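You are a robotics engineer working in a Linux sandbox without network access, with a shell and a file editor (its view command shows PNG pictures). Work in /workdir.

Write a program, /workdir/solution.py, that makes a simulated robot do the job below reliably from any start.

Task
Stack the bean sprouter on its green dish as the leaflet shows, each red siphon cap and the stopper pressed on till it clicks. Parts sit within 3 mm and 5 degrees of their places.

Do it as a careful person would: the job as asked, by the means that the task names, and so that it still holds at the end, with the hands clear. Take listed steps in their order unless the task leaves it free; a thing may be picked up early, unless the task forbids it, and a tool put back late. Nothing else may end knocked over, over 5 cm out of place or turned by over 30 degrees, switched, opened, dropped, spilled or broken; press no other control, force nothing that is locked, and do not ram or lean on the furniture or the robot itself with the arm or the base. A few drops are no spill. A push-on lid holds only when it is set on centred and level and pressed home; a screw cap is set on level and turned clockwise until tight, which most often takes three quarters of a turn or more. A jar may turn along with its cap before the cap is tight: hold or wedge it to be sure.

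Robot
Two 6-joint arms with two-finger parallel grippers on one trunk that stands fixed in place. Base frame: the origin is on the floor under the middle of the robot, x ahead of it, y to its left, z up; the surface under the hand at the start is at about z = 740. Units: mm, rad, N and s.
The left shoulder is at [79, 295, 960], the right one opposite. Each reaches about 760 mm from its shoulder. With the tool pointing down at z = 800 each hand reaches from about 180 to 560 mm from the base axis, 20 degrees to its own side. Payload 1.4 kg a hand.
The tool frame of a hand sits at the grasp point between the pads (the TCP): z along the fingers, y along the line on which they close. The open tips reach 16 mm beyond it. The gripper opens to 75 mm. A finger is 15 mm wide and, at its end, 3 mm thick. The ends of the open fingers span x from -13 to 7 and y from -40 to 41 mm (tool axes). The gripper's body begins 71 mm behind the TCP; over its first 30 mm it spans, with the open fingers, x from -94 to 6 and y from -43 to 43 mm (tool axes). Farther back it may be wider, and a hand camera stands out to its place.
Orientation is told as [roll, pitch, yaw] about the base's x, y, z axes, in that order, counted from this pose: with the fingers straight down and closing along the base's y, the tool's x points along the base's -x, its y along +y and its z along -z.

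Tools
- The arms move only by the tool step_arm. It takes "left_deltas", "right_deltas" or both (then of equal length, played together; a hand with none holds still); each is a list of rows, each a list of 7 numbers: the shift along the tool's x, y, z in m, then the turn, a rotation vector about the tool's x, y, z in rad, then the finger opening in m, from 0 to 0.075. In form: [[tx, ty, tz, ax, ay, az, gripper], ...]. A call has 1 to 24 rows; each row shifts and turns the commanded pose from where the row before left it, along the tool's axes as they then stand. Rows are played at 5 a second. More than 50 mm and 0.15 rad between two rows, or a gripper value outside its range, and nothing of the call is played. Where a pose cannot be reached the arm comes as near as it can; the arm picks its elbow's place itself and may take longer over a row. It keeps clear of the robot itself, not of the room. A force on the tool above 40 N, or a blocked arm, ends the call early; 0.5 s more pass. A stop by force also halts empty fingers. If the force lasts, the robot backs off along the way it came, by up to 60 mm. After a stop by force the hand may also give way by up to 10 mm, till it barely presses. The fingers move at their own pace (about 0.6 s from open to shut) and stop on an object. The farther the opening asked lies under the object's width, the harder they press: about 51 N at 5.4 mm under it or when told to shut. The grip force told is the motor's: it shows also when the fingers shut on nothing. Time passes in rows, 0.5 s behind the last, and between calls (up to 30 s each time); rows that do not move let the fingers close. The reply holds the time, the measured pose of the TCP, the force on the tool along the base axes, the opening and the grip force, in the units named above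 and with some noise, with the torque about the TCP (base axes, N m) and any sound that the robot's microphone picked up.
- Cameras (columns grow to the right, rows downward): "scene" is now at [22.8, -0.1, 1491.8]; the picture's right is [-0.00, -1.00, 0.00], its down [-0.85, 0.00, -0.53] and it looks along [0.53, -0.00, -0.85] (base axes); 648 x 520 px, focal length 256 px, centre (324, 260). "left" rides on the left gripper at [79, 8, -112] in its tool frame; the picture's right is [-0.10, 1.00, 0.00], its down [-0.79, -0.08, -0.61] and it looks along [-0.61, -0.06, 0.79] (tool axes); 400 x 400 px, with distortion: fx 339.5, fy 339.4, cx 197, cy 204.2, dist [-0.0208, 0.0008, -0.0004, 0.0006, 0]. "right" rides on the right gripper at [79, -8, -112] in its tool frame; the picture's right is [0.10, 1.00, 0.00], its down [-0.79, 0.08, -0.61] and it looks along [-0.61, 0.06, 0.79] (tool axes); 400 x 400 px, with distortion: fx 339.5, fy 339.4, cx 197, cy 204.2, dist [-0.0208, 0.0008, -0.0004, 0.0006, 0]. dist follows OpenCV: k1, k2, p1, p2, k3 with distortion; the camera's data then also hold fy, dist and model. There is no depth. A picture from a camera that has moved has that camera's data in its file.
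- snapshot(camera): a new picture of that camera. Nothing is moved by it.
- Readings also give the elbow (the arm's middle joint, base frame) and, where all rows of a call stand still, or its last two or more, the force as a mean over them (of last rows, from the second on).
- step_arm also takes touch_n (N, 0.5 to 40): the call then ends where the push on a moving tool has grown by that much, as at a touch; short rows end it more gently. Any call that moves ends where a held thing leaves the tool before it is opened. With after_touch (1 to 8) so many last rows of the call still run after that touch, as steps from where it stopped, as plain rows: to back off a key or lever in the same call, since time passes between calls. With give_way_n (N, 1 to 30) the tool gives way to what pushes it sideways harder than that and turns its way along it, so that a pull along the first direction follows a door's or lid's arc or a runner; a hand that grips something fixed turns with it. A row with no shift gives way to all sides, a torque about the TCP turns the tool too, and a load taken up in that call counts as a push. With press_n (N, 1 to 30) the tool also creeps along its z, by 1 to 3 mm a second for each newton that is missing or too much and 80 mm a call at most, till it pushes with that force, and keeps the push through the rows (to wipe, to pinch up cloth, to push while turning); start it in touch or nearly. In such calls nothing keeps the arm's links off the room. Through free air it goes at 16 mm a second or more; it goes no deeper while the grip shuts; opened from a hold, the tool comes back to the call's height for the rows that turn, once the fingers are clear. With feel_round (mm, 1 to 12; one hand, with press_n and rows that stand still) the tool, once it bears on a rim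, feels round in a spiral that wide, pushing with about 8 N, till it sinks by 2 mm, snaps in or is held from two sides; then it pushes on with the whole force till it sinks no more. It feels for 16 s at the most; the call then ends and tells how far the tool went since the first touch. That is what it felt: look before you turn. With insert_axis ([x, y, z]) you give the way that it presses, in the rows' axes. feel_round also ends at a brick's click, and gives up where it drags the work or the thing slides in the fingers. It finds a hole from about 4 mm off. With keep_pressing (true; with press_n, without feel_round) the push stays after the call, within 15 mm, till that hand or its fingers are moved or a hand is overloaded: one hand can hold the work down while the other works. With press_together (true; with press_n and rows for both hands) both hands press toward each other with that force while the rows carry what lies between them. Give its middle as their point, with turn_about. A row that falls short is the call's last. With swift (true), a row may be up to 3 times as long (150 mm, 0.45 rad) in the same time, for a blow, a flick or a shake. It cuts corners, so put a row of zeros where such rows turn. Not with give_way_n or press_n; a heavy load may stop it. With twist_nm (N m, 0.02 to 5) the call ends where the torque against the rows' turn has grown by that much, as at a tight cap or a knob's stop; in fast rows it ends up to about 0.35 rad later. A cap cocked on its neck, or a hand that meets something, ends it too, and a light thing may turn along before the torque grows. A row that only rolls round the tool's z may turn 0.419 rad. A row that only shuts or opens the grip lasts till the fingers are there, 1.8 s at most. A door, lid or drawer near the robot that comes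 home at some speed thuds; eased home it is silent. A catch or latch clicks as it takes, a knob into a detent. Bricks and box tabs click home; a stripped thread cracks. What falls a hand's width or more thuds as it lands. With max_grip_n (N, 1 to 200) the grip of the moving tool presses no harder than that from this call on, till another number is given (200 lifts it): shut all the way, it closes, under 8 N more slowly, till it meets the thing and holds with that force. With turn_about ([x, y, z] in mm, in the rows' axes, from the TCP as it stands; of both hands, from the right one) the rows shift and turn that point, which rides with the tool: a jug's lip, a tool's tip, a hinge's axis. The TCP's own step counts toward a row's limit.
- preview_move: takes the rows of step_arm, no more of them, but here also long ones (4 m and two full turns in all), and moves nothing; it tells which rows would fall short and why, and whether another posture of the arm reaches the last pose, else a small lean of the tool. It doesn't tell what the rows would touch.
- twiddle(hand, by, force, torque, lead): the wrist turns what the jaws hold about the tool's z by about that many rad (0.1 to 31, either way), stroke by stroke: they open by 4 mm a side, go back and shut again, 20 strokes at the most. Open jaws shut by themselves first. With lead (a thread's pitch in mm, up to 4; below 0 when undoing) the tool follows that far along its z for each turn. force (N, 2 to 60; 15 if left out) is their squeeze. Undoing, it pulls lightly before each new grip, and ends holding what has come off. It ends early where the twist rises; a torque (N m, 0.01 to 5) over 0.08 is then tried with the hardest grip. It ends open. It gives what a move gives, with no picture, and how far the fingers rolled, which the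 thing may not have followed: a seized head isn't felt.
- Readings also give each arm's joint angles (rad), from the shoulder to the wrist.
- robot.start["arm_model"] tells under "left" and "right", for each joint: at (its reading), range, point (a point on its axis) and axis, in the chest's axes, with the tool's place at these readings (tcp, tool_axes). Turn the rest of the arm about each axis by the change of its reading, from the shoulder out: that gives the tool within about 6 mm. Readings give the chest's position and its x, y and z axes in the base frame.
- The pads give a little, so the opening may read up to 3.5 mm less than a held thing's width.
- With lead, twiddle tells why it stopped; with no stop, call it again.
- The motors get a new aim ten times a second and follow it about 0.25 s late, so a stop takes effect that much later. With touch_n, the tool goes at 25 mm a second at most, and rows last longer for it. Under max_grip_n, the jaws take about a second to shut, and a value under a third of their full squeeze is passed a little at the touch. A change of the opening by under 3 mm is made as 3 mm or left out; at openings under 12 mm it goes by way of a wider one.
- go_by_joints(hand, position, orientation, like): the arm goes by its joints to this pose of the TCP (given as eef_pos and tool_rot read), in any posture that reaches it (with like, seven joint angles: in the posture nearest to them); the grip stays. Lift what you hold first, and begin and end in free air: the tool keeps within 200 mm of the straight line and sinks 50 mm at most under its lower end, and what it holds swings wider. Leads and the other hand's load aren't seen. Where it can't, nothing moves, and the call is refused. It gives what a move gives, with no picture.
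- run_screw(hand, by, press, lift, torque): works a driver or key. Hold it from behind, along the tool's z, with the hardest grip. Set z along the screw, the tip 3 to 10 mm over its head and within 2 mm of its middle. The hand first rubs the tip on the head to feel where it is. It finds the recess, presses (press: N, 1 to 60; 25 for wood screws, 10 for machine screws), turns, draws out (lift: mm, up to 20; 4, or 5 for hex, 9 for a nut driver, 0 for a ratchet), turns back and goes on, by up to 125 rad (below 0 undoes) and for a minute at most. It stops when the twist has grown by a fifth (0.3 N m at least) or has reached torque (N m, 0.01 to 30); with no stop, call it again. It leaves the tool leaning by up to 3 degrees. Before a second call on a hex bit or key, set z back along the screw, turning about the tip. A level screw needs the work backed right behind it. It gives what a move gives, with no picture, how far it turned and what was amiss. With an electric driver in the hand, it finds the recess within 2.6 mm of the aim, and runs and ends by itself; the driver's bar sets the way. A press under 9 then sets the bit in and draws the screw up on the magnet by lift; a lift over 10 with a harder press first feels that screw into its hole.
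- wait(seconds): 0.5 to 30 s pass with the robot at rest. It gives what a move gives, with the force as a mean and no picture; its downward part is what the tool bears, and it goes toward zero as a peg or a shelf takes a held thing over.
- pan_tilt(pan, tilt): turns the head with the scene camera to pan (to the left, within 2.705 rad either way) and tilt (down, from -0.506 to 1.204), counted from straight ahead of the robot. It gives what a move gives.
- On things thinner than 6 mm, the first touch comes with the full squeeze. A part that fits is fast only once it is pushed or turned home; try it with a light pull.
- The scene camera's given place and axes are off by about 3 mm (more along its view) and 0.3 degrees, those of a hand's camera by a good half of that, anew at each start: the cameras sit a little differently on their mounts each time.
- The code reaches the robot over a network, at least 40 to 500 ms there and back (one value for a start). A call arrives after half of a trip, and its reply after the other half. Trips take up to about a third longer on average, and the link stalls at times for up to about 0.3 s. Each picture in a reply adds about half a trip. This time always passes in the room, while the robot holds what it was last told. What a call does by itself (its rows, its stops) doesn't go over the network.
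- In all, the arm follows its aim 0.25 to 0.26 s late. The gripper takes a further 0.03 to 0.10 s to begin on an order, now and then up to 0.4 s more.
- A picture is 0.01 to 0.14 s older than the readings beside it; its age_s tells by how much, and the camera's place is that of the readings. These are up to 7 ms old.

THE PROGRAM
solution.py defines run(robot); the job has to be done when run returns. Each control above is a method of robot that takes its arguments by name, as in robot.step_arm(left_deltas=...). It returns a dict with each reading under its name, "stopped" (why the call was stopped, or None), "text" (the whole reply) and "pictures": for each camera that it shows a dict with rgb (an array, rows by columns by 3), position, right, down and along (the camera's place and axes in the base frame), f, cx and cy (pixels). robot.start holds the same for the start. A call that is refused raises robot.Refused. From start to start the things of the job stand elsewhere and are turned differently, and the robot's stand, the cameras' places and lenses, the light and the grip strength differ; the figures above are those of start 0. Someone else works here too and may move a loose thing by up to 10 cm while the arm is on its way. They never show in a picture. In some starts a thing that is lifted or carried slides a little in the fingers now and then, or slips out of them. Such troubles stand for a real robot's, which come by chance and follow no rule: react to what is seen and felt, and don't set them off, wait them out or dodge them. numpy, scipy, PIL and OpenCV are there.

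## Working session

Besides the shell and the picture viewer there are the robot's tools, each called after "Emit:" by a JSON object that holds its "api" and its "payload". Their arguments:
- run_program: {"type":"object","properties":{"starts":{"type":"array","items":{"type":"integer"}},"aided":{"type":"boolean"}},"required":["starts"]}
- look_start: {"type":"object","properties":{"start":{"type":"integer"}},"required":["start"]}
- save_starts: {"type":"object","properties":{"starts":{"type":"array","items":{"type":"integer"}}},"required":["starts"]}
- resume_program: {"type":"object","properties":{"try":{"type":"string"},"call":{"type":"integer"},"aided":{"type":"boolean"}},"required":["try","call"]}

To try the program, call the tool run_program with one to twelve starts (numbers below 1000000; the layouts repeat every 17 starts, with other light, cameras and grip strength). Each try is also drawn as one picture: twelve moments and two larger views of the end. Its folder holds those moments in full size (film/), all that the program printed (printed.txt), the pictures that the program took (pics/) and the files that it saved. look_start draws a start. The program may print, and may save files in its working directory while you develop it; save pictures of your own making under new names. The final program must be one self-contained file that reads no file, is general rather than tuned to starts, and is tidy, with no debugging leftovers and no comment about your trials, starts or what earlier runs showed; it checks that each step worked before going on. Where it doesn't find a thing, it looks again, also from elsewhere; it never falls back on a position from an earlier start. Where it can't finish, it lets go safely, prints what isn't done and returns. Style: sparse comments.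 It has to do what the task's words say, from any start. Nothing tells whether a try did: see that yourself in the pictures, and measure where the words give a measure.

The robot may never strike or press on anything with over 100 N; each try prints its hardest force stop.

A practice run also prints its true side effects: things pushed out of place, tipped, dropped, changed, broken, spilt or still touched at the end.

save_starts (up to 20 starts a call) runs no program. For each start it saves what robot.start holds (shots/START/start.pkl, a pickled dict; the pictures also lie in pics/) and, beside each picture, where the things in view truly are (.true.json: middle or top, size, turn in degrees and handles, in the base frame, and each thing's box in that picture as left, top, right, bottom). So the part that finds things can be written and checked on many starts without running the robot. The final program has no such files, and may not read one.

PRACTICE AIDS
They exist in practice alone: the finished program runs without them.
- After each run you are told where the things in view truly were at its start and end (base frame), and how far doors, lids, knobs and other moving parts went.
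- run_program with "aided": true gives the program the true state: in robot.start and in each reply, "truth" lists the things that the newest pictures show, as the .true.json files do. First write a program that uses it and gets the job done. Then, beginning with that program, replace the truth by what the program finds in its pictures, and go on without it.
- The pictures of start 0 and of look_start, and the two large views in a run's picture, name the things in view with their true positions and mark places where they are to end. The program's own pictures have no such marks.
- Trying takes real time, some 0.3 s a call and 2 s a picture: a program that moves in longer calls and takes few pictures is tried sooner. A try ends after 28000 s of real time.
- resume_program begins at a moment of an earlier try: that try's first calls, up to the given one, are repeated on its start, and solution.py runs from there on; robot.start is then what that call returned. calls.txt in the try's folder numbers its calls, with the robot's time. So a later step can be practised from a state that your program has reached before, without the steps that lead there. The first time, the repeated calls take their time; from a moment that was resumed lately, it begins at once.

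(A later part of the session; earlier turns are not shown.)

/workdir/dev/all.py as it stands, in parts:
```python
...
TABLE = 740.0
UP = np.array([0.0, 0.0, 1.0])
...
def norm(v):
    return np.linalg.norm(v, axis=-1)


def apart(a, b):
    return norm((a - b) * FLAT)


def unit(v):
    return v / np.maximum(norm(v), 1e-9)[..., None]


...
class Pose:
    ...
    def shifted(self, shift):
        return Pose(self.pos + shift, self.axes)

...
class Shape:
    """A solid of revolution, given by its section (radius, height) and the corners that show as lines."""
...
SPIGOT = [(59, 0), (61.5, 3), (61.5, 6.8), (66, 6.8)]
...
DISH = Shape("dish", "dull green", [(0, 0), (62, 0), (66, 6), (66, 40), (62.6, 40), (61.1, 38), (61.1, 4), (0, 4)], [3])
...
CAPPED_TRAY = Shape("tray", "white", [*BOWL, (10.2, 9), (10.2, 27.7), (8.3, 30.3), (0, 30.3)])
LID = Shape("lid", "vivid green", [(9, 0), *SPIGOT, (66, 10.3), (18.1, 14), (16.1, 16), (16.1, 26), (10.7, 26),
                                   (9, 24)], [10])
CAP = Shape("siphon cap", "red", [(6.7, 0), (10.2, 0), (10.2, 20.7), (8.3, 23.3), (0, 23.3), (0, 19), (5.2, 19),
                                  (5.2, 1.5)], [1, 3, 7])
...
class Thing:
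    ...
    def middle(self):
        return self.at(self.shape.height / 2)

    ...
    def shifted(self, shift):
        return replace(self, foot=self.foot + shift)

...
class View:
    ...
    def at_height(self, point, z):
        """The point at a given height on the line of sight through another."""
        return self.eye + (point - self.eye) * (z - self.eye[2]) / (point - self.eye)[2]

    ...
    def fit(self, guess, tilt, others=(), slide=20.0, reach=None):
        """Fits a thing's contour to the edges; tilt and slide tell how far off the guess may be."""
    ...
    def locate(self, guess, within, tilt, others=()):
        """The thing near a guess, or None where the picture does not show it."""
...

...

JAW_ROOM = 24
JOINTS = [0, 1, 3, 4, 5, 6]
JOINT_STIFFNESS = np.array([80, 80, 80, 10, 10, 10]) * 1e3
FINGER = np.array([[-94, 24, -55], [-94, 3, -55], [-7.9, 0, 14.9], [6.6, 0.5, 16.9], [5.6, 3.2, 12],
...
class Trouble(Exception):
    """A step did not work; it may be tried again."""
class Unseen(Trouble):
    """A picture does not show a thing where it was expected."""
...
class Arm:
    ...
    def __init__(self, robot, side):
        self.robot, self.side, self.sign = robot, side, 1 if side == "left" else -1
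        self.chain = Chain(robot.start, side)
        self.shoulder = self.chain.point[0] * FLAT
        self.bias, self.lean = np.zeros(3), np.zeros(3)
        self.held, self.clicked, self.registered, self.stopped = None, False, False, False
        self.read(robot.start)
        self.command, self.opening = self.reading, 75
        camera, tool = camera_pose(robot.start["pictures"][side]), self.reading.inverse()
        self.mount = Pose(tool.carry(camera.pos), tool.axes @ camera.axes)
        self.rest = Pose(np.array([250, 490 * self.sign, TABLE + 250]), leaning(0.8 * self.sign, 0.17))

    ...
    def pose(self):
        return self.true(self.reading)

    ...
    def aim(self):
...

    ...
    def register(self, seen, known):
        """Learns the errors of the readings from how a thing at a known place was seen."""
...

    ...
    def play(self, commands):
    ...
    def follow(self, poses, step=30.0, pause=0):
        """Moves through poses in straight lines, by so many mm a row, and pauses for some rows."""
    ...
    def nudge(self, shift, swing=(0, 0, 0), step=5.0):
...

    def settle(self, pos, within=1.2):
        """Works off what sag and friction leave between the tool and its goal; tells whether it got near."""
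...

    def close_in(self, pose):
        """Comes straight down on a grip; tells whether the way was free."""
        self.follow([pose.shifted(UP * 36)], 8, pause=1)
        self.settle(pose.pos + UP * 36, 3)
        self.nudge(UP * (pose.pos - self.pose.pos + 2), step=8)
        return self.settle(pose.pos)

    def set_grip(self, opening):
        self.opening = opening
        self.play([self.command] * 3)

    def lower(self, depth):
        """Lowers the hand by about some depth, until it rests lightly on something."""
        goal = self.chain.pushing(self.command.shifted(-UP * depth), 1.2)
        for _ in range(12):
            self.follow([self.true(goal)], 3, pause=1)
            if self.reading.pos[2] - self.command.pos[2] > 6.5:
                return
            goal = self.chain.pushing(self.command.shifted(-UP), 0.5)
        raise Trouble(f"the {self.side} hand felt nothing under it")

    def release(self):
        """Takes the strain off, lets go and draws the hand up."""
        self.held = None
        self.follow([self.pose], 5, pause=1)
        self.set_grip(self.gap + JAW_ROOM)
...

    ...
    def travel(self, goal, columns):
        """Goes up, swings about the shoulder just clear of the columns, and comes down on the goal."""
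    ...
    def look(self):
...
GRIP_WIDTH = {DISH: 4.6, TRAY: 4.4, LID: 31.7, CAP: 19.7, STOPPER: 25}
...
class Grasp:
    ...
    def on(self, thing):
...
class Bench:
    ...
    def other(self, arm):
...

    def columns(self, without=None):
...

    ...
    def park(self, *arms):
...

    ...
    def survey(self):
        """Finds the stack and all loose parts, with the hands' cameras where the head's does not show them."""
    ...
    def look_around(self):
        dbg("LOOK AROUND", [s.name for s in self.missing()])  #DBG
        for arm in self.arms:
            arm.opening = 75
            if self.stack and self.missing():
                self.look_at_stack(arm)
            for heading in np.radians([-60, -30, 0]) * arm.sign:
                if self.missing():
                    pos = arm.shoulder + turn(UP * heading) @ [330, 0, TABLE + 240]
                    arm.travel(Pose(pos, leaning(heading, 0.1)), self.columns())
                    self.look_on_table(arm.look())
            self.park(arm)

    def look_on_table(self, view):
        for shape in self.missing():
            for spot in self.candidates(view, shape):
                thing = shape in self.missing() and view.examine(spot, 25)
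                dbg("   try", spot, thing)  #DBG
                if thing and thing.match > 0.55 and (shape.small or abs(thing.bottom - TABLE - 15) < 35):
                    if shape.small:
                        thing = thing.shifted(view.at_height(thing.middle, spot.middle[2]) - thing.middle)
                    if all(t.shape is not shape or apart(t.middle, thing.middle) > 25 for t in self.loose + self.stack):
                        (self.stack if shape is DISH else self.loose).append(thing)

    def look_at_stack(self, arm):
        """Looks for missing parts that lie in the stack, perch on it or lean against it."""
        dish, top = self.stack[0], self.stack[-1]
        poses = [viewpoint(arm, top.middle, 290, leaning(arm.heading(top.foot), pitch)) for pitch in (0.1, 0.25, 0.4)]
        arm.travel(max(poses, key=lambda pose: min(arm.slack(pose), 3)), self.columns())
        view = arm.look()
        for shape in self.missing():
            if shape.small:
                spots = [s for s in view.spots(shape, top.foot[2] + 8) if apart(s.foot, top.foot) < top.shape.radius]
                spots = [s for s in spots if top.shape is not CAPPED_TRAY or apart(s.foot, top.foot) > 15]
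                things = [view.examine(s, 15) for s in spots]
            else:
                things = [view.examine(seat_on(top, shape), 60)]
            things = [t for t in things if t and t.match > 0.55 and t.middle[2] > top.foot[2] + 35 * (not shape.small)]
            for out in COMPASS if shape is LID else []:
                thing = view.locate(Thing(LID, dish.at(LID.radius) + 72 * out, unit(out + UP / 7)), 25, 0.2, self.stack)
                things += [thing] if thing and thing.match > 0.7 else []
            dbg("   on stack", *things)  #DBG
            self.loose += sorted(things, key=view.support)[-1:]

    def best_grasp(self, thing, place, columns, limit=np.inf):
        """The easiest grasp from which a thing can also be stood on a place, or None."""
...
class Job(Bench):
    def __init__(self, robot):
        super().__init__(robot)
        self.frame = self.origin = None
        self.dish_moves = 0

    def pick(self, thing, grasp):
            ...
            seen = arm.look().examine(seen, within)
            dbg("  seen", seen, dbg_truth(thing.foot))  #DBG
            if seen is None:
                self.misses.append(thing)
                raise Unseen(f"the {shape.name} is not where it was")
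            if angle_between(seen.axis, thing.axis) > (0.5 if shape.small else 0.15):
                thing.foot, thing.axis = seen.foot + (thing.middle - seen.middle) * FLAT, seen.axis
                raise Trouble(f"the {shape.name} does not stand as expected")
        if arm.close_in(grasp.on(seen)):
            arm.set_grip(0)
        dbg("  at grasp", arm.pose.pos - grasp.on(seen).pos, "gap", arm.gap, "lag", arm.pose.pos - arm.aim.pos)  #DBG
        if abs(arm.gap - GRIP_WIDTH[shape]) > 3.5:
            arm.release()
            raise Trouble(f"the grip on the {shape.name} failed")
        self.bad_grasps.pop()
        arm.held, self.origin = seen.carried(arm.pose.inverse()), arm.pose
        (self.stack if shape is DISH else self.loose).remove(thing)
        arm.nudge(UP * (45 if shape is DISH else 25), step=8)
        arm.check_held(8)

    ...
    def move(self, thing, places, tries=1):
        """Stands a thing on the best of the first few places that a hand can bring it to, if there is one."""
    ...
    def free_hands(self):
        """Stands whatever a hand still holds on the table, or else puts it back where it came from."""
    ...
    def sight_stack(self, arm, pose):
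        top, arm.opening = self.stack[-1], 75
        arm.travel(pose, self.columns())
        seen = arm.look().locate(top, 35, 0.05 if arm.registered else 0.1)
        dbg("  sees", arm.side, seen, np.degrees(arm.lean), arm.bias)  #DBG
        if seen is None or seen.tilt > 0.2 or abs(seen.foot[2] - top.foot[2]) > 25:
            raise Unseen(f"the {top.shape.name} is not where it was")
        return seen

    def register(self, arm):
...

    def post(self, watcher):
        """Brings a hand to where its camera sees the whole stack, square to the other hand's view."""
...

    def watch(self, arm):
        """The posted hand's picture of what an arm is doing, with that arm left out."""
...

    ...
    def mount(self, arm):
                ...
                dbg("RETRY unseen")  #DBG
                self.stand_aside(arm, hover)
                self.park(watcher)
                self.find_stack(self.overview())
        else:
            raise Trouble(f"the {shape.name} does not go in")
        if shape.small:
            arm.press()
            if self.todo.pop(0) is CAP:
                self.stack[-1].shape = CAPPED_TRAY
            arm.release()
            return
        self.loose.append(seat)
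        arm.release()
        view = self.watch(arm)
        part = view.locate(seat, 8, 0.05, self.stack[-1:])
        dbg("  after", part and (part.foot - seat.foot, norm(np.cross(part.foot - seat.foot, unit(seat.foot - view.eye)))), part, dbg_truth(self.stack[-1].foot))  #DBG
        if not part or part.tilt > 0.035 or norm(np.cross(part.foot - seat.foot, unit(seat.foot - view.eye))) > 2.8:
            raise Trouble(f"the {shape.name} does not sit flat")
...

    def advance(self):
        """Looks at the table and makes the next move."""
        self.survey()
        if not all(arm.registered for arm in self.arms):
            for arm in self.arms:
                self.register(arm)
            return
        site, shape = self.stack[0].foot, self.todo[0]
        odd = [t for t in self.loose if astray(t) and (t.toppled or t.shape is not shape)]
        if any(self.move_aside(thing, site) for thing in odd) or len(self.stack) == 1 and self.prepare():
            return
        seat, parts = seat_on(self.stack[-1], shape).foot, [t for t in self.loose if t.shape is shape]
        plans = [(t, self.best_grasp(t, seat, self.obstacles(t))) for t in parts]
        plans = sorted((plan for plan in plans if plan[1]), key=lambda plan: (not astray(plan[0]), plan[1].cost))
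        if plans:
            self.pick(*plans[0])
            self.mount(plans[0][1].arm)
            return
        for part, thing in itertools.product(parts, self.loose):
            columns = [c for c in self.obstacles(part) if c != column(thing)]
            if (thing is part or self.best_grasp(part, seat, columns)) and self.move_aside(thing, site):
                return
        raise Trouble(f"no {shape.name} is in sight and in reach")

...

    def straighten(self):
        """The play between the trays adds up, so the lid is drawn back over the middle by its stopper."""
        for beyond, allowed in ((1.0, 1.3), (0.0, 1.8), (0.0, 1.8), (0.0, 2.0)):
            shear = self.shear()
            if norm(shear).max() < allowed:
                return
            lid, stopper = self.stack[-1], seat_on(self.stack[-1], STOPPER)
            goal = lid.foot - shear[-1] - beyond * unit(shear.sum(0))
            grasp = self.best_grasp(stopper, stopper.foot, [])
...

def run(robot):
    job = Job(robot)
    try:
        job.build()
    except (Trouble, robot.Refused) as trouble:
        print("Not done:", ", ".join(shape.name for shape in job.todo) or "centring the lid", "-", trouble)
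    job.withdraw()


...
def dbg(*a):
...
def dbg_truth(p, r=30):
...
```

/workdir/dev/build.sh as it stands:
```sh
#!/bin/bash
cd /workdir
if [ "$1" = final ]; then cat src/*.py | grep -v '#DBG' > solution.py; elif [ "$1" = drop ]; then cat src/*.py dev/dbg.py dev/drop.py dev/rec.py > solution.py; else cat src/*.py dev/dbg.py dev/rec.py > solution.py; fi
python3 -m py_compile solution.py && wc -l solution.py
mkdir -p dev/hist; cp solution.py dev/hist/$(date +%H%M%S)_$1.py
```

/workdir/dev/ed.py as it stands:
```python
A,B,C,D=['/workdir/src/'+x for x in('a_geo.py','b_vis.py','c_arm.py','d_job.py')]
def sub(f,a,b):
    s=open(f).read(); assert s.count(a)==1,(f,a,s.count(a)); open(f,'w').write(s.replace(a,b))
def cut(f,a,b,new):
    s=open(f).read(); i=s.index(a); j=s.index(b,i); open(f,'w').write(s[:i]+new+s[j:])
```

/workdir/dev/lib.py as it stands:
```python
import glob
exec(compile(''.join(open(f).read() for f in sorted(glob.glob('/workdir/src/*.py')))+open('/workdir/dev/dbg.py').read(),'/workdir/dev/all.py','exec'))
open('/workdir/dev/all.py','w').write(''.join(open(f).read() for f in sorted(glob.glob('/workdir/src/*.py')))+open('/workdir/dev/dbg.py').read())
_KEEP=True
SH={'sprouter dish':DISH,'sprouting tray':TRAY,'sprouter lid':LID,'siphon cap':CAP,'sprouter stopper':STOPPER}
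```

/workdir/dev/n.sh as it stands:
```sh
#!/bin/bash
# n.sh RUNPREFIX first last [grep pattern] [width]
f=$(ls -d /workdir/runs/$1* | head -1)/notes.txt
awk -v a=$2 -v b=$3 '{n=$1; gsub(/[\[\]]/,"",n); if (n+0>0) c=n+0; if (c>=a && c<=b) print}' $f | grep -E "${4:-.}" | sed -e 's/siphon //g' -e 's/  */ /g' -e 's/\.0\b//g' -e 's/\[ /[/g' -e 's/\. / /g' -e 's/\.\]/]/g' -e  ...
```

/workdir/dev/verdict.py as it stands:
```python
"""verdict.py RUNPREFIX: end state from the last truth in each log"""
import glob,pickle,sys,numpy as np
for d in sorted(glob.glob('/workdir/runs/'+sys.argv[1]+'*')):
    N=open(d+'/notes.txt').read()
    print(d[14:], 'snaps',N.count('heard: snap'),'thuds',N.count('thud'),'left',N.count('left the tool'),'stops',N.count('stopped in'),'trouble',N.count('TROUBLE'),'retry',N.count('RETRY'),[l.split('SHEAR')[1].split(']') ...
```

```bash
cd /workdir && cp -r src dev/src_v4 && PYTHONPATH=dev python3 - <<'E'
from ed import *
sub(A,'''LID = Shape("lid", "vivid green", [(9, 0), *SPIGOT, (66, 10.3), (18.1, 14), (16.1, 16), (16.1, 26), (10.7, 26),
                                   (9, 24)], [10])
''','''DOME = [*SPIGOT, (66, 10.3), (18.1, 14), (16.1, 16), (16.1, 26)]
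LID = Shape("lid", "vivid green", [(9, 0), *DOME, (10.7, 26), (9, 24)], [10])
CLOSED_LID = Shape("lid", "vivid green", [(0, 0), *DOME, (13.2, 26), (13.2, 39), (12, 40.3), (0, 40.3)])
''')
sub(C,'''        self.opening = opening
        self.play([self.command] * 3)''','''        self.opening = min(opening, WIDE_OPEN)
        self.play([self.command] * 3)''')
sub(C,'JAW_ROOM = 24\n','JAW_ROOM = 24\nWIDE_OPEN = 75\n')
sub(C,'self.reading, 75','self.reading, WIDE_OPEN')
sub(D,'arm.opening = 75','arm.opening = WIDE_OPEN')
sub(D,'self.stack[-1], 75','self.stack[-1], WIDE_OPEN')
sub(D,'''            if self.todo.pop(0) is CAP:
                self.stack[-1].shape = CAPPED_TRAY
''','''            self.stack[-1].shape = CAPPED_TRAY if self.todo.pop(0) is CAP else CLOSED_LID
''')
sub(D,'''        self.dish_moves = 0
''','''        self.dish_moves = self.lid_moves = 0
        self.done = False
''')
cut(D,'    def advance(self):','        site, shape = self.stack[0].foot, self.todo[0]','''    def add_part(self):
        """Mounts the next part, or else makes a move that clears the way for it."""
''')
cut(D,'    def straighten(self):','def run(robot)','''    def slide_lid(self, shift):
        """Takes the seated lid by its knob and shifts it under the other hand's eye."""
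        lid, knob = self.stack[-1], replace(self.stack[-1], shape=LID)
        grasp = self.best_grasp(knob, lid.foot, [])
        if not grasp:
            raise Trouble("the lid is out of reach")
        arm = grasp.arm
        self.post(self.other(arm))
        arm.opening = GRIP_WIDTH[LID] + JAW_ROOM
        arm.travel(grasp.on(knob).shifted(UP * 45), self.columns())
        seen = arm.look().locate(lid, 20, 0.03)
        if not seen:
            raise Unseen("the lid is not where it was")
        arm.register(seen, lid)
        arm.grip(grasp.on(knob), GRIP_WIDTH[LID])
        arm.follow([arm.pose.shifted(-UP * 2)], 3, pause=1)
        for k in range(14):
            view = self.watch(arm)
            off = view.at_height(view.fit(lid, 0.002, reach=6).foot, lid.foot[2]) - lid.foot - shift
            dbg("     shear", off, "lag", arm.pose.pos - arm.aim.pos, arm.gap, dbg_truth(self.stack[0].foot))  #DBG
            if not 0.5 + 0.03 * k < norm(off) < 9:
                break
            arm.nudge(-0.5 * off - 0.4 * unit(off))
        arm.set_grip(arm.gap + JAW_ROOM)
        arm.nudge(UP * 50, step=10)

    def straighten(self):
        """The play between the trays adds up; where it does, the lid is drawn back over the middle."""
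        shear = self.shear()
        self.done = norm(shear).max() < min(1.5 + 0.25 * self.lid_moves, 2.7)
        if not self.done:
            self.slide_lid(-shear[-1] - 0.6 * unit(shear.sum(0)))
            self.lid_moves += 1

    def advance(self):
        """Looks at the table and makes the next move."""
        self.free_hands()
        self.survey()
        if not all(arm.registered for arm in self.arms):
            for arm in self.arms:
                self.register(arm)
        elif self.todo:
            self.add_part()
        else:
            self.straighten()

    def build(self):
        setbacks = 0
        while not self.done:
            left, reason = len(self.todo), "the parts could not be arranged"
            try:
                self.advance()
            except Trouble as trouble:
                reason = str(trouble)
                dbg("TROUBLE", trouble)  #DBG
            setbacks = 0 if self.done or len(self.todo) < left else setbacks + 1
            if setbacks > 15:
                raise Trouble(reason)

    def withdraw(self):
        with suppress(Trouble, self.robot.Refused):
            self.free_hands()
        for arm in self.arms:
            with suppress(Trouble, self.robot.Refused):
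                if arm.opening == 0:
                    arm.release()
                self.park(arm)


''')
sub(D,'''        if arm.close_in(grasp.on(seen)):
            arm.set_grip(0)
        dbg("  at grasp", arm.pose.pos - grasp.on(seen).pos, "gap", arm.gap, "lag", arm.pose.pos - arm.aim.pos)  #DBG
        if abs(arm.gap - GRIP_WIDTH[shape]) > 3.5:
            arm.release()
            raise Trouble(f"the grip on the {shape.name} failed")
''','''        arm.grip(grasp.on(seen), GRIP_WIDTH[shape])
''')
cut(C,'    def close_in(self, pose):','    def lower(self, depth):','''    def set_grip(self, opening):
        self.opening = min(opening, WIDE_OPEN)
        self.play([self.command] * 3)

    def grip(self, pose, width):
        """Comes straight down on a pose and shuts the fingers on something of a given width."""
        self.follow([pose.shifted(UP * 36)], 8, pause=1)
        self.settle(pose.pos + UP * 36, 3)
        self.nudge(UP * (pose.pos - self.pose.pos + 2), step=8)
        if self.settle(pose.pos):
            dbg("  before grip", self.pose.pos - pose.pos, "lag", self.pose.pos - self.aim.pos)  #DBG
            self.set_grip(0)
        dbg("  at grasp", self.pose.pos - pose.pos, "gap", self.gap, "lag", self.pose.pos - self.aim.pos)  #DBG
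        if abs(self.gap - width) > 3.5:
            self.release()
            raise Trouble(f"the {self.side} hand missed its grip")

''')
E
dev/build.sh
```

```text
1421 solution.py
```

Emit:
{"api": "run_program", "payload": {"starts": [111,112,113,114,115,116,117,118], "aided": true}}

```text
start 111: the program ran to its end; ended at 786 s after 438 calls; force stops 0; side effects: none; picture: runs/029_start111/film.png
truly, at the start (base frame, mm): sprouter dish middle [489.0, 106.0, 760.0], turned -76.0 degrees; sprouting tray middle [323.0, 291.0, 762.0], turned 85.0 degrees; sprouting tray middle [553.0, 305.0, 762.0], turned 72.0 degrees; sprouting tray middle [546.0, -150.0, 762.0], turned 92.0 degrees; sprouter lid middle [354.0, -188.0, 753.0], turned -68.0 degrees; siphon cap middle [486.0, -4.0, 751.0], turned -173.0 degrees; siphon cap middle [412.0, -44.0, 751.0], turned 140.0 degrees; siphon cap middle [356.0, -23.0, 751.0], turned -114.0 degrees; sprouter stopper middle [276.0, -68.0, 752.0], turned 7.0 degrees; squeezer strainer middle [340.0, -350.0, 754.0], turned -90.0 degrees; squeezer cover middle [530.0, -360.0, 777.0], turned -90.0 degrees; lemon cone middle [310.0, -460.0, 765.0], turned -90.0 degrees; squeezer jug middle [430.0, -470.0, 774.0], turned -90.0 degrees; bean sprouter leaflet middle [759.0, 99.0, 873.0], turned -93.0 degrees
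truly, at the end (base frame, mm): sprouter dish middle [474.0, 50.0, 760.0], turned -78.0 degrees; sprouting tray middle [473.0, 50.0, 795.0], turned 66.0 degrees; sprouting tray middle [472.0, 50.0, 832.0], turned 52.0 degrees; sprouting tray middle [473.0, 50.0, 869.0], turned 105.0 degrees; sprouter lid middle [474.0, 51.0, 897.0], turned -49.0 degrees; sprouter stopper middle [474.0, 51.0, 912.0], turned 37.0 degrees; lemon cone middle [310.0, -460.0, 765.0], turned -90.0 degrees; lime cone middle [310.0, -550.0, 757.0], turned -90.0 degrees; squeezer strainer middle [340.0, -350.0, 754.0], turned -90.0 degrees; squeezer jug middle [430.0, -470.0, 774.0], turned -90.0 degrees; squeezer cover middle [530.0, -360.0, 777.0], turned -90.0 degrees
[77] the left arm stopped: the part has slipped out

start 112: the program ran to its end; ended at 720 s after 436 calls; force stops 0; side effects: none; picture: runs/029_start112/film.png
truly, at the start (base frame, mm): sprouter dish middle [606.0, 71.0, 760.0], turned 157.0 degrees; sprouting tray middle [407.0, 368.0, 762.0], turned 171.0 degrees; sprouting tray middle [644.0, 333.0, 762.0], turned 136.0 degrees; sprouting tray middle [651.0, -122.0, 762.0], turned -107.0 degrees; sprouter lid middle [438.0, -135.0, 753.0], turned 82.0 degrees; siphon cap middle [522.0, 428.0, 751.0], turned -168.0 degrees; siphon cap middle [468.0, 108.0, 751.0], turned -65.0 degrees; siphon cap middle [424.0, 109.0, 751.0], turned 37.0 degrees; sprouter stopper middle [378.0, 19.0, 752.0], turned 142.0 degrees; squeezer strainer middle [440.0, -300.0, 754.0], turned -90.0 degrees; lemon cone middle [410.0, -410.0, 765.0], turned -90.0 degrees
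truly, at the end (base frame, mm): sprouter dish middle [508.0, 12.0, 760.0], turned 132.0 degrees; sprouting tray middle [507.0, 12.0, 795.0], turned 136.0 degrees; sprouting tray middle [506.0, 12.0, 832.0], turned 80.0 degrees; sprouting tray middle [507.0, 12.0, 869.0], turned -72.0 degrees; sprouter lid middle [508.0, 12.0, 897.0], turned 94.0 degrees; sprouter stopper middle [508.0, 12.0, 912.0], turned 109.0 degrees; lemon cone middle [410.0, -410.0, 765.0], turned -90.0 degrees; lime cone middle [410.0, -500.0, 757.0], turned -90.0 degrees; squeezer strainer middle [440.0, -300.0, 754.0], turned -90.0 degrees; squeezer jug middle [530.0, -420.0, 774.0], turned -90.0 degrees

start 113: the program ran to its end; ended at 852 s after 527 calls; force stops 0; side effects: none; picture: runs/029_start113/film.png
truly, at the start (base frame, mm): sprouter dish middle [577.0, -44.0, 760.0], turned 87.0 degrees; sprouting tray middle [423.0, 158.0, 762.0], turned -65.0 degrees; sprouting tray middle [617.0, 203.0, 762.0], turned 96.0 degrees; sprouting tray middle [642.0, -232.0, 762.0], turned 8.0 degrees; sprouter lid middle [383.0, -271.0, 753.0], turned -155.0 degrees; siphon cap middle [393.0, -58.0, 751.0], turned 103.0 degrees; siphon cap middle [319.0, -41.0, 751.0], turned -16.0 degrees; siphon cap middle [400.0, 22.0, 751.0], turned 48.0 degrees; sprouter stopper middle [533.0, -227.0, 752.0], turned -67.0 degrees; squeezer strainer middle [390.0, -450.0, 754.0], turned -90.0 degrees; squeezer cover middle [580.0, -460.0, 777.0], turned -90.0 degrees
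truly, at the end (base frame, mm): sprouter dish middle [445.0, -6.0, 760.0], turned 112.0 degrees; sprouting tray middle [445.0, -6.0, 795.0], turned -75.0 degrees; sprouting tray middle [445.0, -6.0, 832.0], turned 63.0 degrees; sprouting tray middle [446.0, -7.0, 869.0], turned 59.0 degrees; sprouter lid middle [445.0, -7.0, 897.0], turned -126.0 degrees; sprouter stopper middle [445.0, -7.0, 912.0], turned -40.0 degrees; lemon cone middle [360.0, -560.0, 765.0], turned -90.0 degrees; squeezer strainer middle [390.0, -450.0, 754.0], turned -90.0 degrees; lime cone middle [360.0, -650.0, 757.0], turned -90.0 degrees; squeezer jug middle [480.0, -570.0, 774.0], turned -90.0 degrees; squeezer cover middle [580.0, -460.0, 777.0], turned -90.0 degrees
[361] the lid is not where it was

start 114: the program ran to its end; ended at 796 s after 444 calls; force stops 0; side effects: none; picture: runs/029_start114/film.png
truly, at the start (base frame, mm): sprouter dish middle [625.0, 6.0, 760.0], turned -6.0 degrees; sprouting tray middle [455.0, 205.0, 762.0], turned -137.0 degrees; sprouting tray middle [670.0, 194.0, 762.0], turned 77.0 degrees; sprouting tray middle [662.0, -285.0, 762.0], turned -43.0 degrees; sprouter lid middle [462.0, -306.0, 753.0], turned -17.0 degrees; siphon cap middle [467.0, -192.0, 751.0], turned -169.0 degrees; siphon cap middle [403.0, -137.0, 751.0], turned 124.0 degrees; siphon cap middle [510.0, -117.0, 751.0], turned 154.0 degrees; sprouter stopper middle [469.0, 40.0, 752.0], turned 61.0 degrees; lemon cone middle [410.0, -560.0, 765.0], turned -90.0 degrees; squeezer strainer middle [440.0, -450.0, 754.0], turned -90.0 degrees; lime cone middle [410.0, -650.0, 757.0], turned -90.0 degrees; squeezer jug middle [530.0, -570.0,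 774.0], turned -90.0 degrees
truly, at the end (base frame, mm): sprouter dish middle [451.0, 1.0, 760.0], turned -33.0 degrees; sprouting tray middle [450.0, 1.0, 795.0], turned -150.0 degrees; sprouting tray middle [450.0, 0.0, 869.0], turned 33.0 degrees; sprouting tray middle [449.0, 1.0, 832.0], turned 15.0 degrees; sprouter lid middle [451.0, 0.0, 897.0], turned 21.0 degrees; sprouter stopper middle [451.0, 0.0, 912.0], turned 56.0 degrees; lemon cone middle [410.0, -560.0, 765.0], turned -90.0 degrees; squeezer strainer middle [440.0, -450.0, 754.0], turned -90.0 degrees; lime cone middle [410.0, -650.0, 757.0], turned -90.0 degrees; squeezer jug middle [530.0, -570.0, 774.0], turned -90.0 degrees; squeezer cover middle [630.0, -460.0, 777.0], turned -90.0 degrees

start 115: the program ran to its end; ended at 722 s after 438 calls; force stops 0; side effects: none; picture: runs/029_start115/film.png
truly, at the start (base frame, mm): sprouter dish middle [481.0, 45.0, 760.0], turned -91.0 degrees; sprouting tray middle [375.0, 243.0, 762.0], turned -87.0 degrees; sprouting tray middle [563.0, 257.0, 762.0], turned -71.0 degrees; sprouting tray middle [574.0, -180.0, 762.0], turned -177.0 degrees; sprouter lid middle [368.0, -157.0, 753.0], turned -161.0 degrees; siphon cap middle [268.0, 27.0, 751.0], turned 149.0 degrees; siphon cap middle [619.0, 96.0, 751.0], turned -31.0 degrees; siphon cap middle [316.0, 139.0, 751.0], turned 77.0 degrees; sprouter stopper middle [586.0, -18.0, 752.0], turned 117.0 degrees; lemon cone middle [310.0, -460.0, 765.0], turned -90.0 degrees; squeezer jug middle [430.0, -470.0, 774.0], turned -90.0 degrees; lime cone middle [310.0, -550.0, 757.0], turned -90.0 degrees; squeezer strainer middle [340.0, -350.0, 754.0], turned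 -90.0 degrees; squeezer cover middle [530.0, -360.0, 777.0], turned -90.0 degrees
truly, at the end (base frame, mm): sprouter dish middle [412.0, 0.0, 760.0], turned -91.0 degrees; sprouting tray middle [411.0, 0.0, 795.0], turned -107.0 degrees; sprouting tray middle [410.0, -1.0, 832.0], turned -97.0 degrees; sprouting tray middle [410.0, 0.0, 869.0], turned -143.0 degrees; sprouter lid middle [411.0, 0.0, 897.0], turned -138.0 degrees; sprouter stopper middle [411.0, 0.0, 912.0], turned 118.0 degrees; lemon cone middle [310.0, -460.0, 765.0], turned -90.0 degrees; lime cone middle [310.0, -550.0, 757.0], turned -90.0 degrees; squeezer jug middle [430.0, -470.0, 774.0], turned -90.0 degrees; squeezer strainer middle [340.0, -350.0, 754.0], turned -90.0 degrees; squeezer cover middle [530.0, -360.0, 777.0], turned -90.0 degrees

start 116: the program ran to its end; ended at 918 s after 460 calls; force stops 0; side effects: none; picture: runs/029_start116/film.png
truly, at the start (base frame, mm): sprouter dish middle [510.0, 20.0, 760.0], turned -90.0 degrees; sprouting tray middle [376.0, 226.0, 762.0], turned -88.0 degrees; sprouting tray middle [570.0, 205.0, 762.0], turned -90.0 degrees; sprouting tray middle [626.0, -164.0, 762.0], turned 111.0 degrees; sprouter lid middle [383.0, -254.0, 753.0], turned 174.0 degrees; siphon cap middle [588.0, 326.0, 751.0], turned -147.0 degrees; siphon cap middle [409.0, 66.0, 751.0], turned 120.0 degrees; siphon cap middle [665.0, 63.0, 751.0], turned -84.0 degrees; sprouter stopper middle [409.0, -63.0, 752.0], turned 47.0 degrees; squeezer strainer middle [390.0, -400.0, 754.0], turned -90.0 degrees; squeezer cover middle [580.0, -410.0, 777.0], turned -90.0 degrees; lemon cone middle [360.0, -510.0, 765.0], turned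 -90.0 degrees
truly, at the end (base frame, mm): sprouter dish middle [433.0, -47.0, 760.0], turned -110.0 degrees; sprouting tray middle [432.0, -46.0, 795.0], turned -107.0 degrees; sprouting tray middle [431.0, -46.0, 832.0], turned -113.0 degrees; sprouting tray middle [432.0, -46.0, 869.0], turned 143.0 degrees; sprouter lid middle [433.0, -47.0, 897.0], turned -160.0 degrees; sprouter stopper middle [433.0, -47.0, 912.0], turned 48.0 degrees; lemon cone middle [360.0, -510.0, 765.0], turned -90.0 degrees; squeezer strainer middle [390.0, -400.0, 754.0], turned -90.0 degrees; lime cone middle [360.0, -600.0, 757.0], turned -90.0 degrees; squeezer jug middle [480.0, -520.0, 774.0], turned -90.0 degrees; squeezer cover middle [580.0, -410.0, 777.0], turned -90.0 degrees

start 117: the program ran to its end; ended at 1002 s after 497 calls; force stops 0; side effects: none; picture: runs/029_start117/film.png
truly, at the start (base frame, mm): sprouter dish middle [541.0, -96.0, 760.0], turned -176.0 degrees; sprouting tray middle [438.0, 152.0, 762.0], turned 179.0 degrees; sprouting tray middle [621.0, 137.0, 762.0], turned 96.0 degrees; sprouting tray middle [658.0, -318.0, 762.0], turned -60.0 degrees; sprouter lid middle [452.0, -349.0, 753.0], turned 102.0 degrees; siphon cap middle [405.0, -171.0, 751.0], turned 78.0 degrees; siphon cap middle [403.0, 4.0, 751.0], turned -105.0 degrees; siphon cap middle [490.0, 41.0, 751.0], turned -60.0 degrees; sprouter stopper middle [435.0, -72.0, 752.0], turned -93.0 degrees; squeezer strainer middle [440.0, -500.0, 754.0], turned -90.0 degrees; lemon cone middle [410.0, -610.0, 765.0], turned -90.0 degrees
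truly, at the end (base frame, mm): sprouter dish middle [434.0, -21.0, 760.0], turned -163.0 degrees; sprouting tray middle [434.0, -21.0, 795.0], turned 170.0 degrees; sprouting tray middle [433.0, -20.0, 832.0], turned 50.0 degrees; sprouting tray middle [433.0, -21.0, 869.0], turned -11.0 degrees; sprouter lid middle [434.0, -21.0, 897.0], turned 143.0 degrees; sprouter stopper middle [434.0, -21.0, 912.0], turned -45.0 degrees; squeezer strainer middle [440.0, -500.0, 754.0], turned -90.0 degrees; lemon cone middle [410.0, -610.0, 765.0], turned -90.0 degrees; lime cone middle [410.0, -700.0, 757.0], turned -90.0 degrees; squeezer jug middle [530.0, -620.0, 774.0], turned -90.0 degrees; squeezer cover middle [630.0, -510.0, 777.0], turned -90.0 degrees
[235] the siphon cap is not where it was; [364] the left arm stopped: stopped in row 1 (right hand): t; [365] the right arm stopped: the part has slipped out

start 118: the program ran to its end; ended at 693 s after 425 calls; force stops 0; side effects: none; picture: runs/029_start118/film.png
truly, at the start (base frame, mm): sprouter dish middle [517.0, 22.0, 760.0], turned -91.0 degrees; sprouting tray middle [375.0, 214.0, 762.0], turned -41.0 degrees; sprouting tray middle [627.0, 220.0, 762.0], turned -29.0 degrees; sprouting tray middle [616.0, -273.0, 762.0], turned -169.0 degrees; sprouter lid middle [409.0, -223.0, 753.0], turned 175.0 degrees; siphon cap middle [556.0, -148.0, 751.0], turned 48.0 degrees; siphon cap middle [392.0, -2.0, 751.0], turned -144.0 degrees; siphon cap middle [604.0, -99.0, 751.0], turned 70.0 degrees; sprouter stopper middle [501.0, 144.0, 752.0], turned 105.0 degrees; lemon cone middle [360.0, -510.0, 765.0], turned -90.0 degrees; squeezer strainer middle [390.0, -400.0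, 754.0], turned -90.0 degrees; lime cone middle [360.0, -600.0, 757.0], turned -90.0 degrees; squeezer jug middle [480.0, -520.0, 774.0], turned -90.0 degrees; squeezer cover middle [580.0, -410.0, 777.0], turned -90.0 degrees
truly, at the end (base frame, mm): sprouter dish middle [415.0, 22.0, 760.0], turned -100.0 degrees; sprouting tray middle [415.0, 21.0, 795.0], turned -53.0 degrees; sprouting tray middle [414.0, 21.0, 832.0], turned -72.0 degrees; sprouting tray middle [414.0, 22.0, 869.0], turned -65.0 degrees; sprouter lid middle [416.0, 23.0, 897.0], turned -155.0 degrees; sprouter stopper middle [416.0, 23.0, 912.0], turned 87.0 degrees; lemon cone middle [360.0, -510.0, 765.0], turned -90.0 degrees; lime cone middle [360.0, -600.0, 757.0], turned -90.0 degrees; squeezer strainer middle [390.0, -400.0, 754.0], turned -90.0 degrees; squeezer jug middle [480.0, -520.0, 774.0], turned -90.0 degrees; squeezer cover middle [580.0, -410.0, 777.0], turned -90.0 degrees
```

View /workdir/runs/029_start114/film.png

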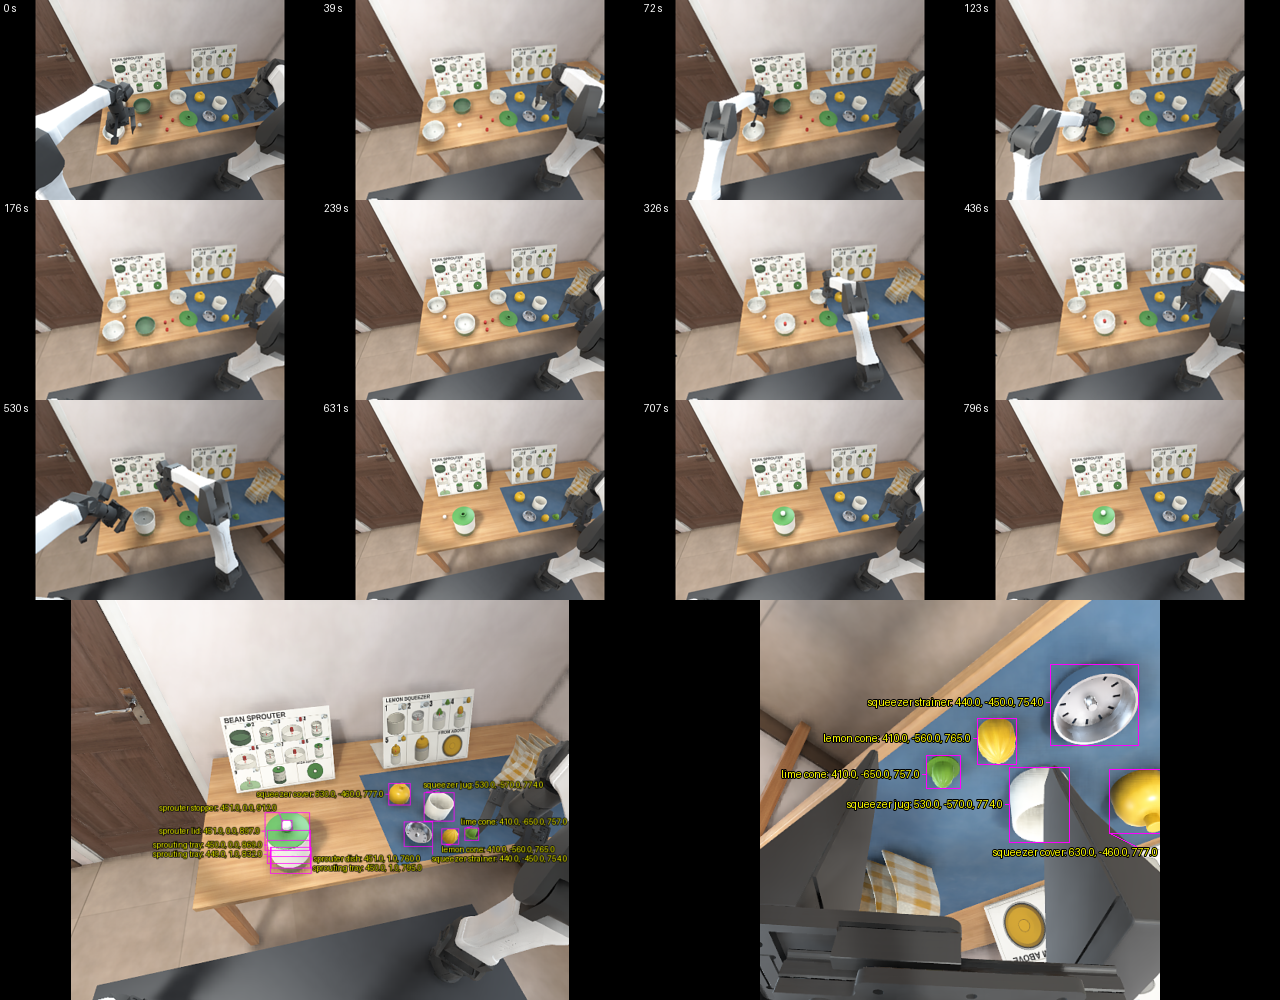

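```bash
cd /workdir && python3 dev/verdict.py 029; dev/n.sh 029_start113 435 600 'SHEAR|shear|grip|grasp' 130; dev/n.sh 029_start117 340 400 . 170
```

```text
029_start111 snaps 4 thuds 0 left 1 stops 1 trouble 1 retry 0 [' [-3.5  0.2]', ' [1.1 0.1]']
029_start112 snaps 4 thuds 0 left 0 stops 0 trouble 0 retry 0 [' [-3.3  0.3]', ' [ 1.2 -0.8]']
029_start113 snaps 4 thuds 0 left 0 stops 0 trouble 1 retry 0 [' [-1.8 -2.1]', ' [-0.9  1.7]', ' [ 0.2 -1.2]']
029_start114 snaps 4 thuds 0 left 0 stops 0 trouble 0 retry 0 [' [-3.2  1.6]', ' [ 1.  -0.6]']
029_start115 snaps 4 thuds 0 left 0 stops 0 trouble 0 retry 0 [' [-2.8  0.7]', ' [-0.1  0.2]']
029_start116 snaps 4 thuds 0 left 0 stops 0 trouble 0 retry 0 [' [-1.8 -0. ]', ' [ 0.8 -0.5]']
029_start117 snaps 4 thuds 0 left 2 stops 2 trouble 3 retry 0 [' [-1.3  0.8]', ' [ 0.2 -0.2]']
029_start118 snaps 4 thuds 0 left 0 stops 0 trouble 0 retry 0 [' [-3.1 -2.8]', ' [0.7 1.3]']
[444] SHEAR [-1.8 -2.1] [-1.6 -1.4] [-1 -0.1] dish 445 -6 740 t0 ; stopper 443 -7 900 t0
[455] before grip [0.5 -0.4 -0.9] lag [3.5 0.3 2.4]
[456] at grasp [0.4 -0.4 -0.5] gap 31.30 lag [3.4 0.3 2.8]
[458] shear [-0.5 -3.5 0] lag [0.5 -0.7 2.2] 31.30 dish 445 -6 740 t0 ; stopper 444 -9 900 t0
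[460] shear [0 -3.2 0] lag [0.9 -1.9 2.1] 31.30 dish 445 -6 740 t0 ; stopper 445 -8 900 t0
[462] shear [1.3 -2.5 0] lag [1.6 -1.9 2] 31.30 dish 445 -6 740 t0 ; stopper 446 -7 901 t0
[464] shear [1.3 -2.5 0] lag [1.7 -2.6 2.2] 31.30 dish 445 -6 740 t0 ; stopper 446 -7 901 t0
[466] shear [1.2 -2.3 0] lag [2.3 -3.8 2.1] 31.30 dish 445 -6 740 t0 ; stopper 446 -7 901 t0
[468] shear [0.2 -1.4 0] lag [1.5 -3.8 2.6] 31.30 dish 445 -6 740 t0 ; stopper 445 -5 901 t0
[470] shear [-0.5 -0.4 0] lag [1.4 -3.9 2.5] 31.30 dish 445 -6 740 t0 ; stopper 444 -5 901 t0
[485] SHEAR [-0.9 1.7] [-0.5 0.9] [-0.1 -0.1] dish 445 -6 740 t0 ; stopper 444 -5 900 t0
[493] before grip [-0.1 -0.3 -0.8] lag [2 -0.8 3.5]
[494] at grasp [1.6 -0 -0.4] gap 31.30 lag [3.7 -0.5 3.9]
[496] shear [1.6 -0.3 0] lag [0.4 -1 2] 31.30 dish 445 -6 740 t0 ; stopper 446 -7 900 t0
[498] shear [1.5 -0.2 0] lag [1.5 -1 2.1] 31.30 dish 445 -6 740 t0 ; stopper 446 -7 900 t0
[500] shear [1.5 -0.2 0] lag [2.2 -0.9 2.2] 31.30 dish 445 -6 740 t0 ; stopper 446 -7 900 t0
[502] shear [1.5 -0.1 0] lag [3 -0.2 2.2] 31.30 dish 445 -6 740 t0 ; stopper 446 -7 900 t0
[504] shear [1.4 -0.1 0] lag [3.8 -0.3 2.1] 31.30 dish 445 -6 740 t0 ; stopper 446 -7 900 t0
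[506] shear [0.7 -0.4 0] lag [3.9 -0.7 2] 31.30 dish 445 -6 740 t0 ; stopper 445 -7 900 t0
[508] shear [0.3 -0.5 0] lag [4.1 -1.3 2] 31.30 dish 445 -6 740 t0 ; stopper 445 -8 900 t0
[523] SHEAR [0.2 -1.2] [1 -1] [0.7 -0.4] dish 445 -6 740 t0 ; stopper 445 -7 900 t0
[340] views [-0.9 -0 33.5] [0.3 0.6 33.7] 0.97 | [-1 1 33.4]
[340] off [0 0.4 26.3] cap [433 -22.5 880.9] tilt[0.4 -0] m0.84 lag [-0.5 0.4 -0.9] | tray 432 -21 847 t0 ; cap 431 -20 880 t2
[342] lowered [0.3 0.9 0.9] lag [2.8 3.3 7]
[343] !! ['heard: snap'] t=694.9
[343] press 20 [7.6 4.7 2] [0.1 0 -0.7] True
[351] stack 10 0.78 [-1.7 1.1 0]
[351] survey dish [433 -22.9 740] m0.98 | lid [452.6 -351.4 740] m0.95 stopper [542 -258 740] m0.98 137
[351] PICK lid [452.6 -351.4 740] m0.95 right [0 15 0] 0.46
[353] seen lid [455.7 -357.5 735.7] tilt[0.8 1.1] m0.90 lid 452 -349 740 t0
[355] seen lid [455.7 -358 736.5] tilt[0.8 1.1] m0.95 lid 452 -349 740 t0
[360] before grip [0.1 0.2 -0.6] lag [3.3 4 0.9]
[361] at grasp [-0.5 -0.5 -0.5] gap 31.00 lag [2.7 3.3 1]
[363] held lid [15.9 -6.6 37.6] tilt[-18.1 1.3] m0.35 moved 12.47 3.44 22.80
[364] !! ['stopped in row 1 (right hand): the held thing left the tool; the commanded pose is now the measured one'] t=738.1
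[364] TROUBLE the left arm stopped: stopped in row 1 (right hand): the held thing left the tool; the commanded pose is now the measured one
[365] TROUBLE the right arm stopped: the part has slipped out
[368] survey dish [433 -22.9 740] m0.98 | lid [448.2 -351.5 740] m0.96 stopper [542 -258 740] m0.98 138
[368] PICK lid [448.2 -351.5 740] m0.96 right [0 15 0] 0.45
[370] seen lid [450.9 -357.8 735.9] tilt[0.8 1.2] m0.90 lid 447 -349 740 t0
[372] seen lid [450.5 -357.5 736.7] tilt[0.8 1.1] m0.94 lid 447 -349 740 t0
[377] before grip [0.6 0.5 0.5] lag [1.8 5.8 -0.1]
[378] at grasp [-1 -0.1 -1.1] gap 31.00 lag [0.2 5.2 -1.7]
[380] held lid [4.6 0.6 32.5] tilt[-14.5 0.4] m0.93 moved 1.16 0.13 31.00
[383] sees left tray [426.9 -31.3 848.4] tilt[-0.1 1.2] m0.64 [-1.9 -0.3 0] [-1.6 -2.6 2.3]
[386] held lid [5.2 0.8 35.5] tilt[-14 0] m0.98 moved 3.01 0.63 31.00
[387] off [-0.5 0.4 29.9] lid [432.4 -22.5 914.7] tilt[0.3 -0.9] m0.81 lag [-1.9 1.2 1.6] | tray 432 -20 847 t0 ; lid 430 -18 912 t1
[389] off [-0.3 -0.1 19.1] lid [432.7 -23 903.9] tilt[0.4 0.2] m0.80 lag [-1.2 1.6 0] | tray 432 -20 847 t0 ; lid 430 -19 903 t0
[391] off [-0.2 0.1 14.6] lid [432.7 -22.8 899.4] tilt[0.5 0.2] m0.84 lag [-1.1 1.6 -0.3] | tray 432 -20 847 t0 ; lid 430 -18 899 t0
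[394] lowered [1 -0.1 -1.1] lag [2.6 3.3 8]
[398] after (array([1.1, -0.1, 0.1]), np.float64(1.0230361290295027)) lid [434.1 -22.9 884.9] tilt[0.7 -0.4] m0.96 tray 432 -20 847 t0 ; lid 432 -19 884 t0
```

```bash
cd /workdir && for s in stopper "siphon cap" tray lid dish; do echo -n "$s: "; cat runs/02[5-9]*/notes.txt | grep "  seen $s" | grep -o ' m0\.[0-9]*\| m1\.00' | sort | head -12 | tr '\n' ' '; cat runs/02[5-9]*/notes.txt | grep -c "  seen $s"; done; grep -c "LOOK AROUND" runs/0{18,19,20,24,29}*/notes.txt | grep -v ':0'; grep -h "   try" runs/02[5-8]*/notes.txt | grep -v None | sed -e 's/  */ /g' | cut -c1-140 | awk '!s[$3$4$5]++' | head -30
```

```text
stopper:  m0.50  m0.50  m0.51  m0.53  m0.53  m0.54  m0.57  m0.59  m0.60  m0.60  m0.61  m0.61 131
siphon cap:  m0.59  m0.68  m0.69  m0.73  m0.74  m0.75  m0.76  m0.77  m0.77  m0.77  m0.78  m0.78 270
tray:  m0.68  m0.71  m0.77  m0.77  m0.77  m0.78  m0.78  m0.78  m0.79  m0.79  m0.80  m0.80 218
lid:  m0.53  m0.56  m0.59  m0.59  m0.60  m0.60  m0.60  m0.61  m0.61  m0.62  m0.62  m0.62 112
dish:  m0.70  m0.71  m0.74  m0.74  m0.75  m0.76  m0.77  m0.77  m0.78  m0.78  m0.79  m0.79 66
[558] try lid [544. 182. 740.] tilt[0. 0.] m1.00 lid [546.7 186.5 738.7] tilt[-0.8 0.7] m0.67
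[603] try lid [544. 180. 740.] tilt[0. 0.] m0.99 lid [545.1 186. 740.5] tilt[-0.5 0.4] m0.69
[449] try stopper [570. 2. 740.] tilt[0. 0.] m0.85 stopper [581.1 -3.3 749.6] tilt[-50.3 26.6] m0.66
[449] try stopper [682. 212. 740.] tilt[0. 0.] m0.80 False
[459] try stopper [568. 0. 740.] tilt[0. 0.] m0.82 stopper [570.1 2.7 732.8] tilt[-0. 0.] m0.56
[459] try stopper [682. 210. 740.] tilt[0. 0.] m0.80 False
[472] try stopper [ 344. -438. 740.] tilt[0. 0.] m0.73 stopper [ 338.6 -434.3 757.6] tilt[-28. -49.9] m0.67
[482] try stopper [682. 214. 740.] tilt[0. 0.] m0.80 False
[499] try stopper [678. -10. 740.] tilt[0. 0.] m0.70 stopper [673. -10. 746.] tilt[42.9 -0.2] m0.62
[518] try stopper [570. 0. 740.] tilt[0. 0.] m0.83 stopper [583. -3.9 748.4] tilt[-49.6 28. ] m0.68
[528] try stopper [682. 218. 740.] tilt[0. 0.] m0.81 False
[543] try stopper [682. 220. 740.] tilt[0. 0.] m0.81 False
[558] try stopper [568. -2. 740.] tilt[0. 0.] m0.86 stopper [571.2 1.4 732. ] tilt[-0. -0.] m0.55
[568] try stopper [564. -22. 740.] tilt[0. 0.] m0.91 stopper [578. -11.2 737.5] tilt[-39.1 -26.9] m0.71
[588] try stopper [682. 202. 740.] tilt[0. 0.] m0.75 False
 try: _run(_Rec(robot))
 try: r = getattr(s._r, name)(**kw)
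```

```bash
cd /workdir && for s in stopper lid; do echo "$s: "; grep -H -A2 "PICK $s" runs/0{20,24,29}*/notes.txt | grep "  seen $s" | awk '{match($0,/ m[01]\.[0-9]*/); printf "%s", substr($0,RSTART+3,RLENGTH-3); if (NR%2==0) printf " | "; else printf " "}'; echo; done; cat dev/replay.py
```

```text
stopper: 
.92 .95 | .98 .94 | .98 .00 | .96 .96 | .98 .00 | .94 .99 | .96 .98 | .00 .93 | .00 .96 | .96 .96 | .95 .99 | .96 .93 | .00 .95 | .00 .94 | .00 .93 | .00 .96 | .96 .98 | .97 .95 | .98 .94 | .97 .00 | .95 .96 | .92 .95 | .96 .96 | .95 .93 | .92 .99 | .96 .96 | .97 .94 | .97 .96 | .98 .96 | .95 .96 | .90 .96 | .97 .93 | .93 .94 | .94 .91 | .96 .98 | .99 .93 | .93 .95 | .97 .97 | .00 .96 | .97 .98 | .97 .93 | .94 
lid: 
.89 .92 | .88 .95 | .89 .96 | .91 .91 | .94 .94 | .93 .93 | .88 .93 | .91 .98 | .85 .95 | .92 .96 | .88 .97 | .90 .91 | .91 .97 | .92 .98 | .91 .94 | .96 .94 | .81 .90 | .95 .96 | .83 .89 | .92 .94 | .89 .87 | .97 .92 | .86 .88 | .87 .89 | .86 .89 | .92 .90 | .93 .96 | .93 .92 | .93 .90 | .95 .90 | .94 .91 | .90 
"""replay.py RUN first last [scale cols]: redraws the fits of the pictures taken in calls first..last"""
from lib import *
import lib,pickle,sys
def replay(run_dir,last=10**9):
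    start,LOG=pickle.load(open(run_dir+'/log.pkl','rb'))
    if 'TEST DROP' in open(run_dir+'/notes.txt').read(): exec(open('/workdir/dev/drop.py').read(),lib.__dict__)
    class End(BaseException): pass
    class Fake:
        class Refused(Exception): pass
        def __getattr__(s,name):
            def call(**kw):
                i=len(lib._LOG)
                if i>=min(len(LOG),last): raise End()
                if LOG[i][0]!=name: print('diverged at',i); raise End()
                lib._LOG.append(LOG[i]); r=LOG[i][2]
                if name=='snapshot' and r.get('truth'): lib._TRUTH[0]=r['truth']
                return r
            return call
    f=Fake(); f.start=start
    try: lib.run(f)
    except End: pass
    return LOG
if __name__=='__main__':
    d=glob.glob('/workdir/runs/'+sys.argv[1]+'*')[0]; a,b=int(sys.argv[2]),int(sys.argv[3]); sc=float(sys.argv[4]) if len(sys.argv)>4 else 1
    replay(d,b)
    mont([dbg_draw(v,sc) for v in lib._VIEWS if a<=v[0]<=b],int(sys.argv[5]) if len(sys.argv)>5 else 4)
```

```bash
cd /workdir && PYTHONPATH=dev python3 - <<'E'
from ed import *
cut(D,'                if thing and thing.match > 0.55 and (shape.small or','    def look_at_stack','''                if not thing or thing.match < (0.72 if shape.small else 0.55):
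                    continue
                if shape.small:
                    thing = thing.shifted(view.at_height(thing.middle, spot.middle[2]) - thing.middle)
                known = any(t.shape is shape and apart(t.middle, thing.middle) < 25 for t in self.loose + self.stack)
                if not known and abs(thing.bottom - TABLE - 15) < 35:
                    (self.stack if shape is DISH else self.loose).append(thing)

''')
E
dev/build.sh
```

```text
1423 solution.py
```

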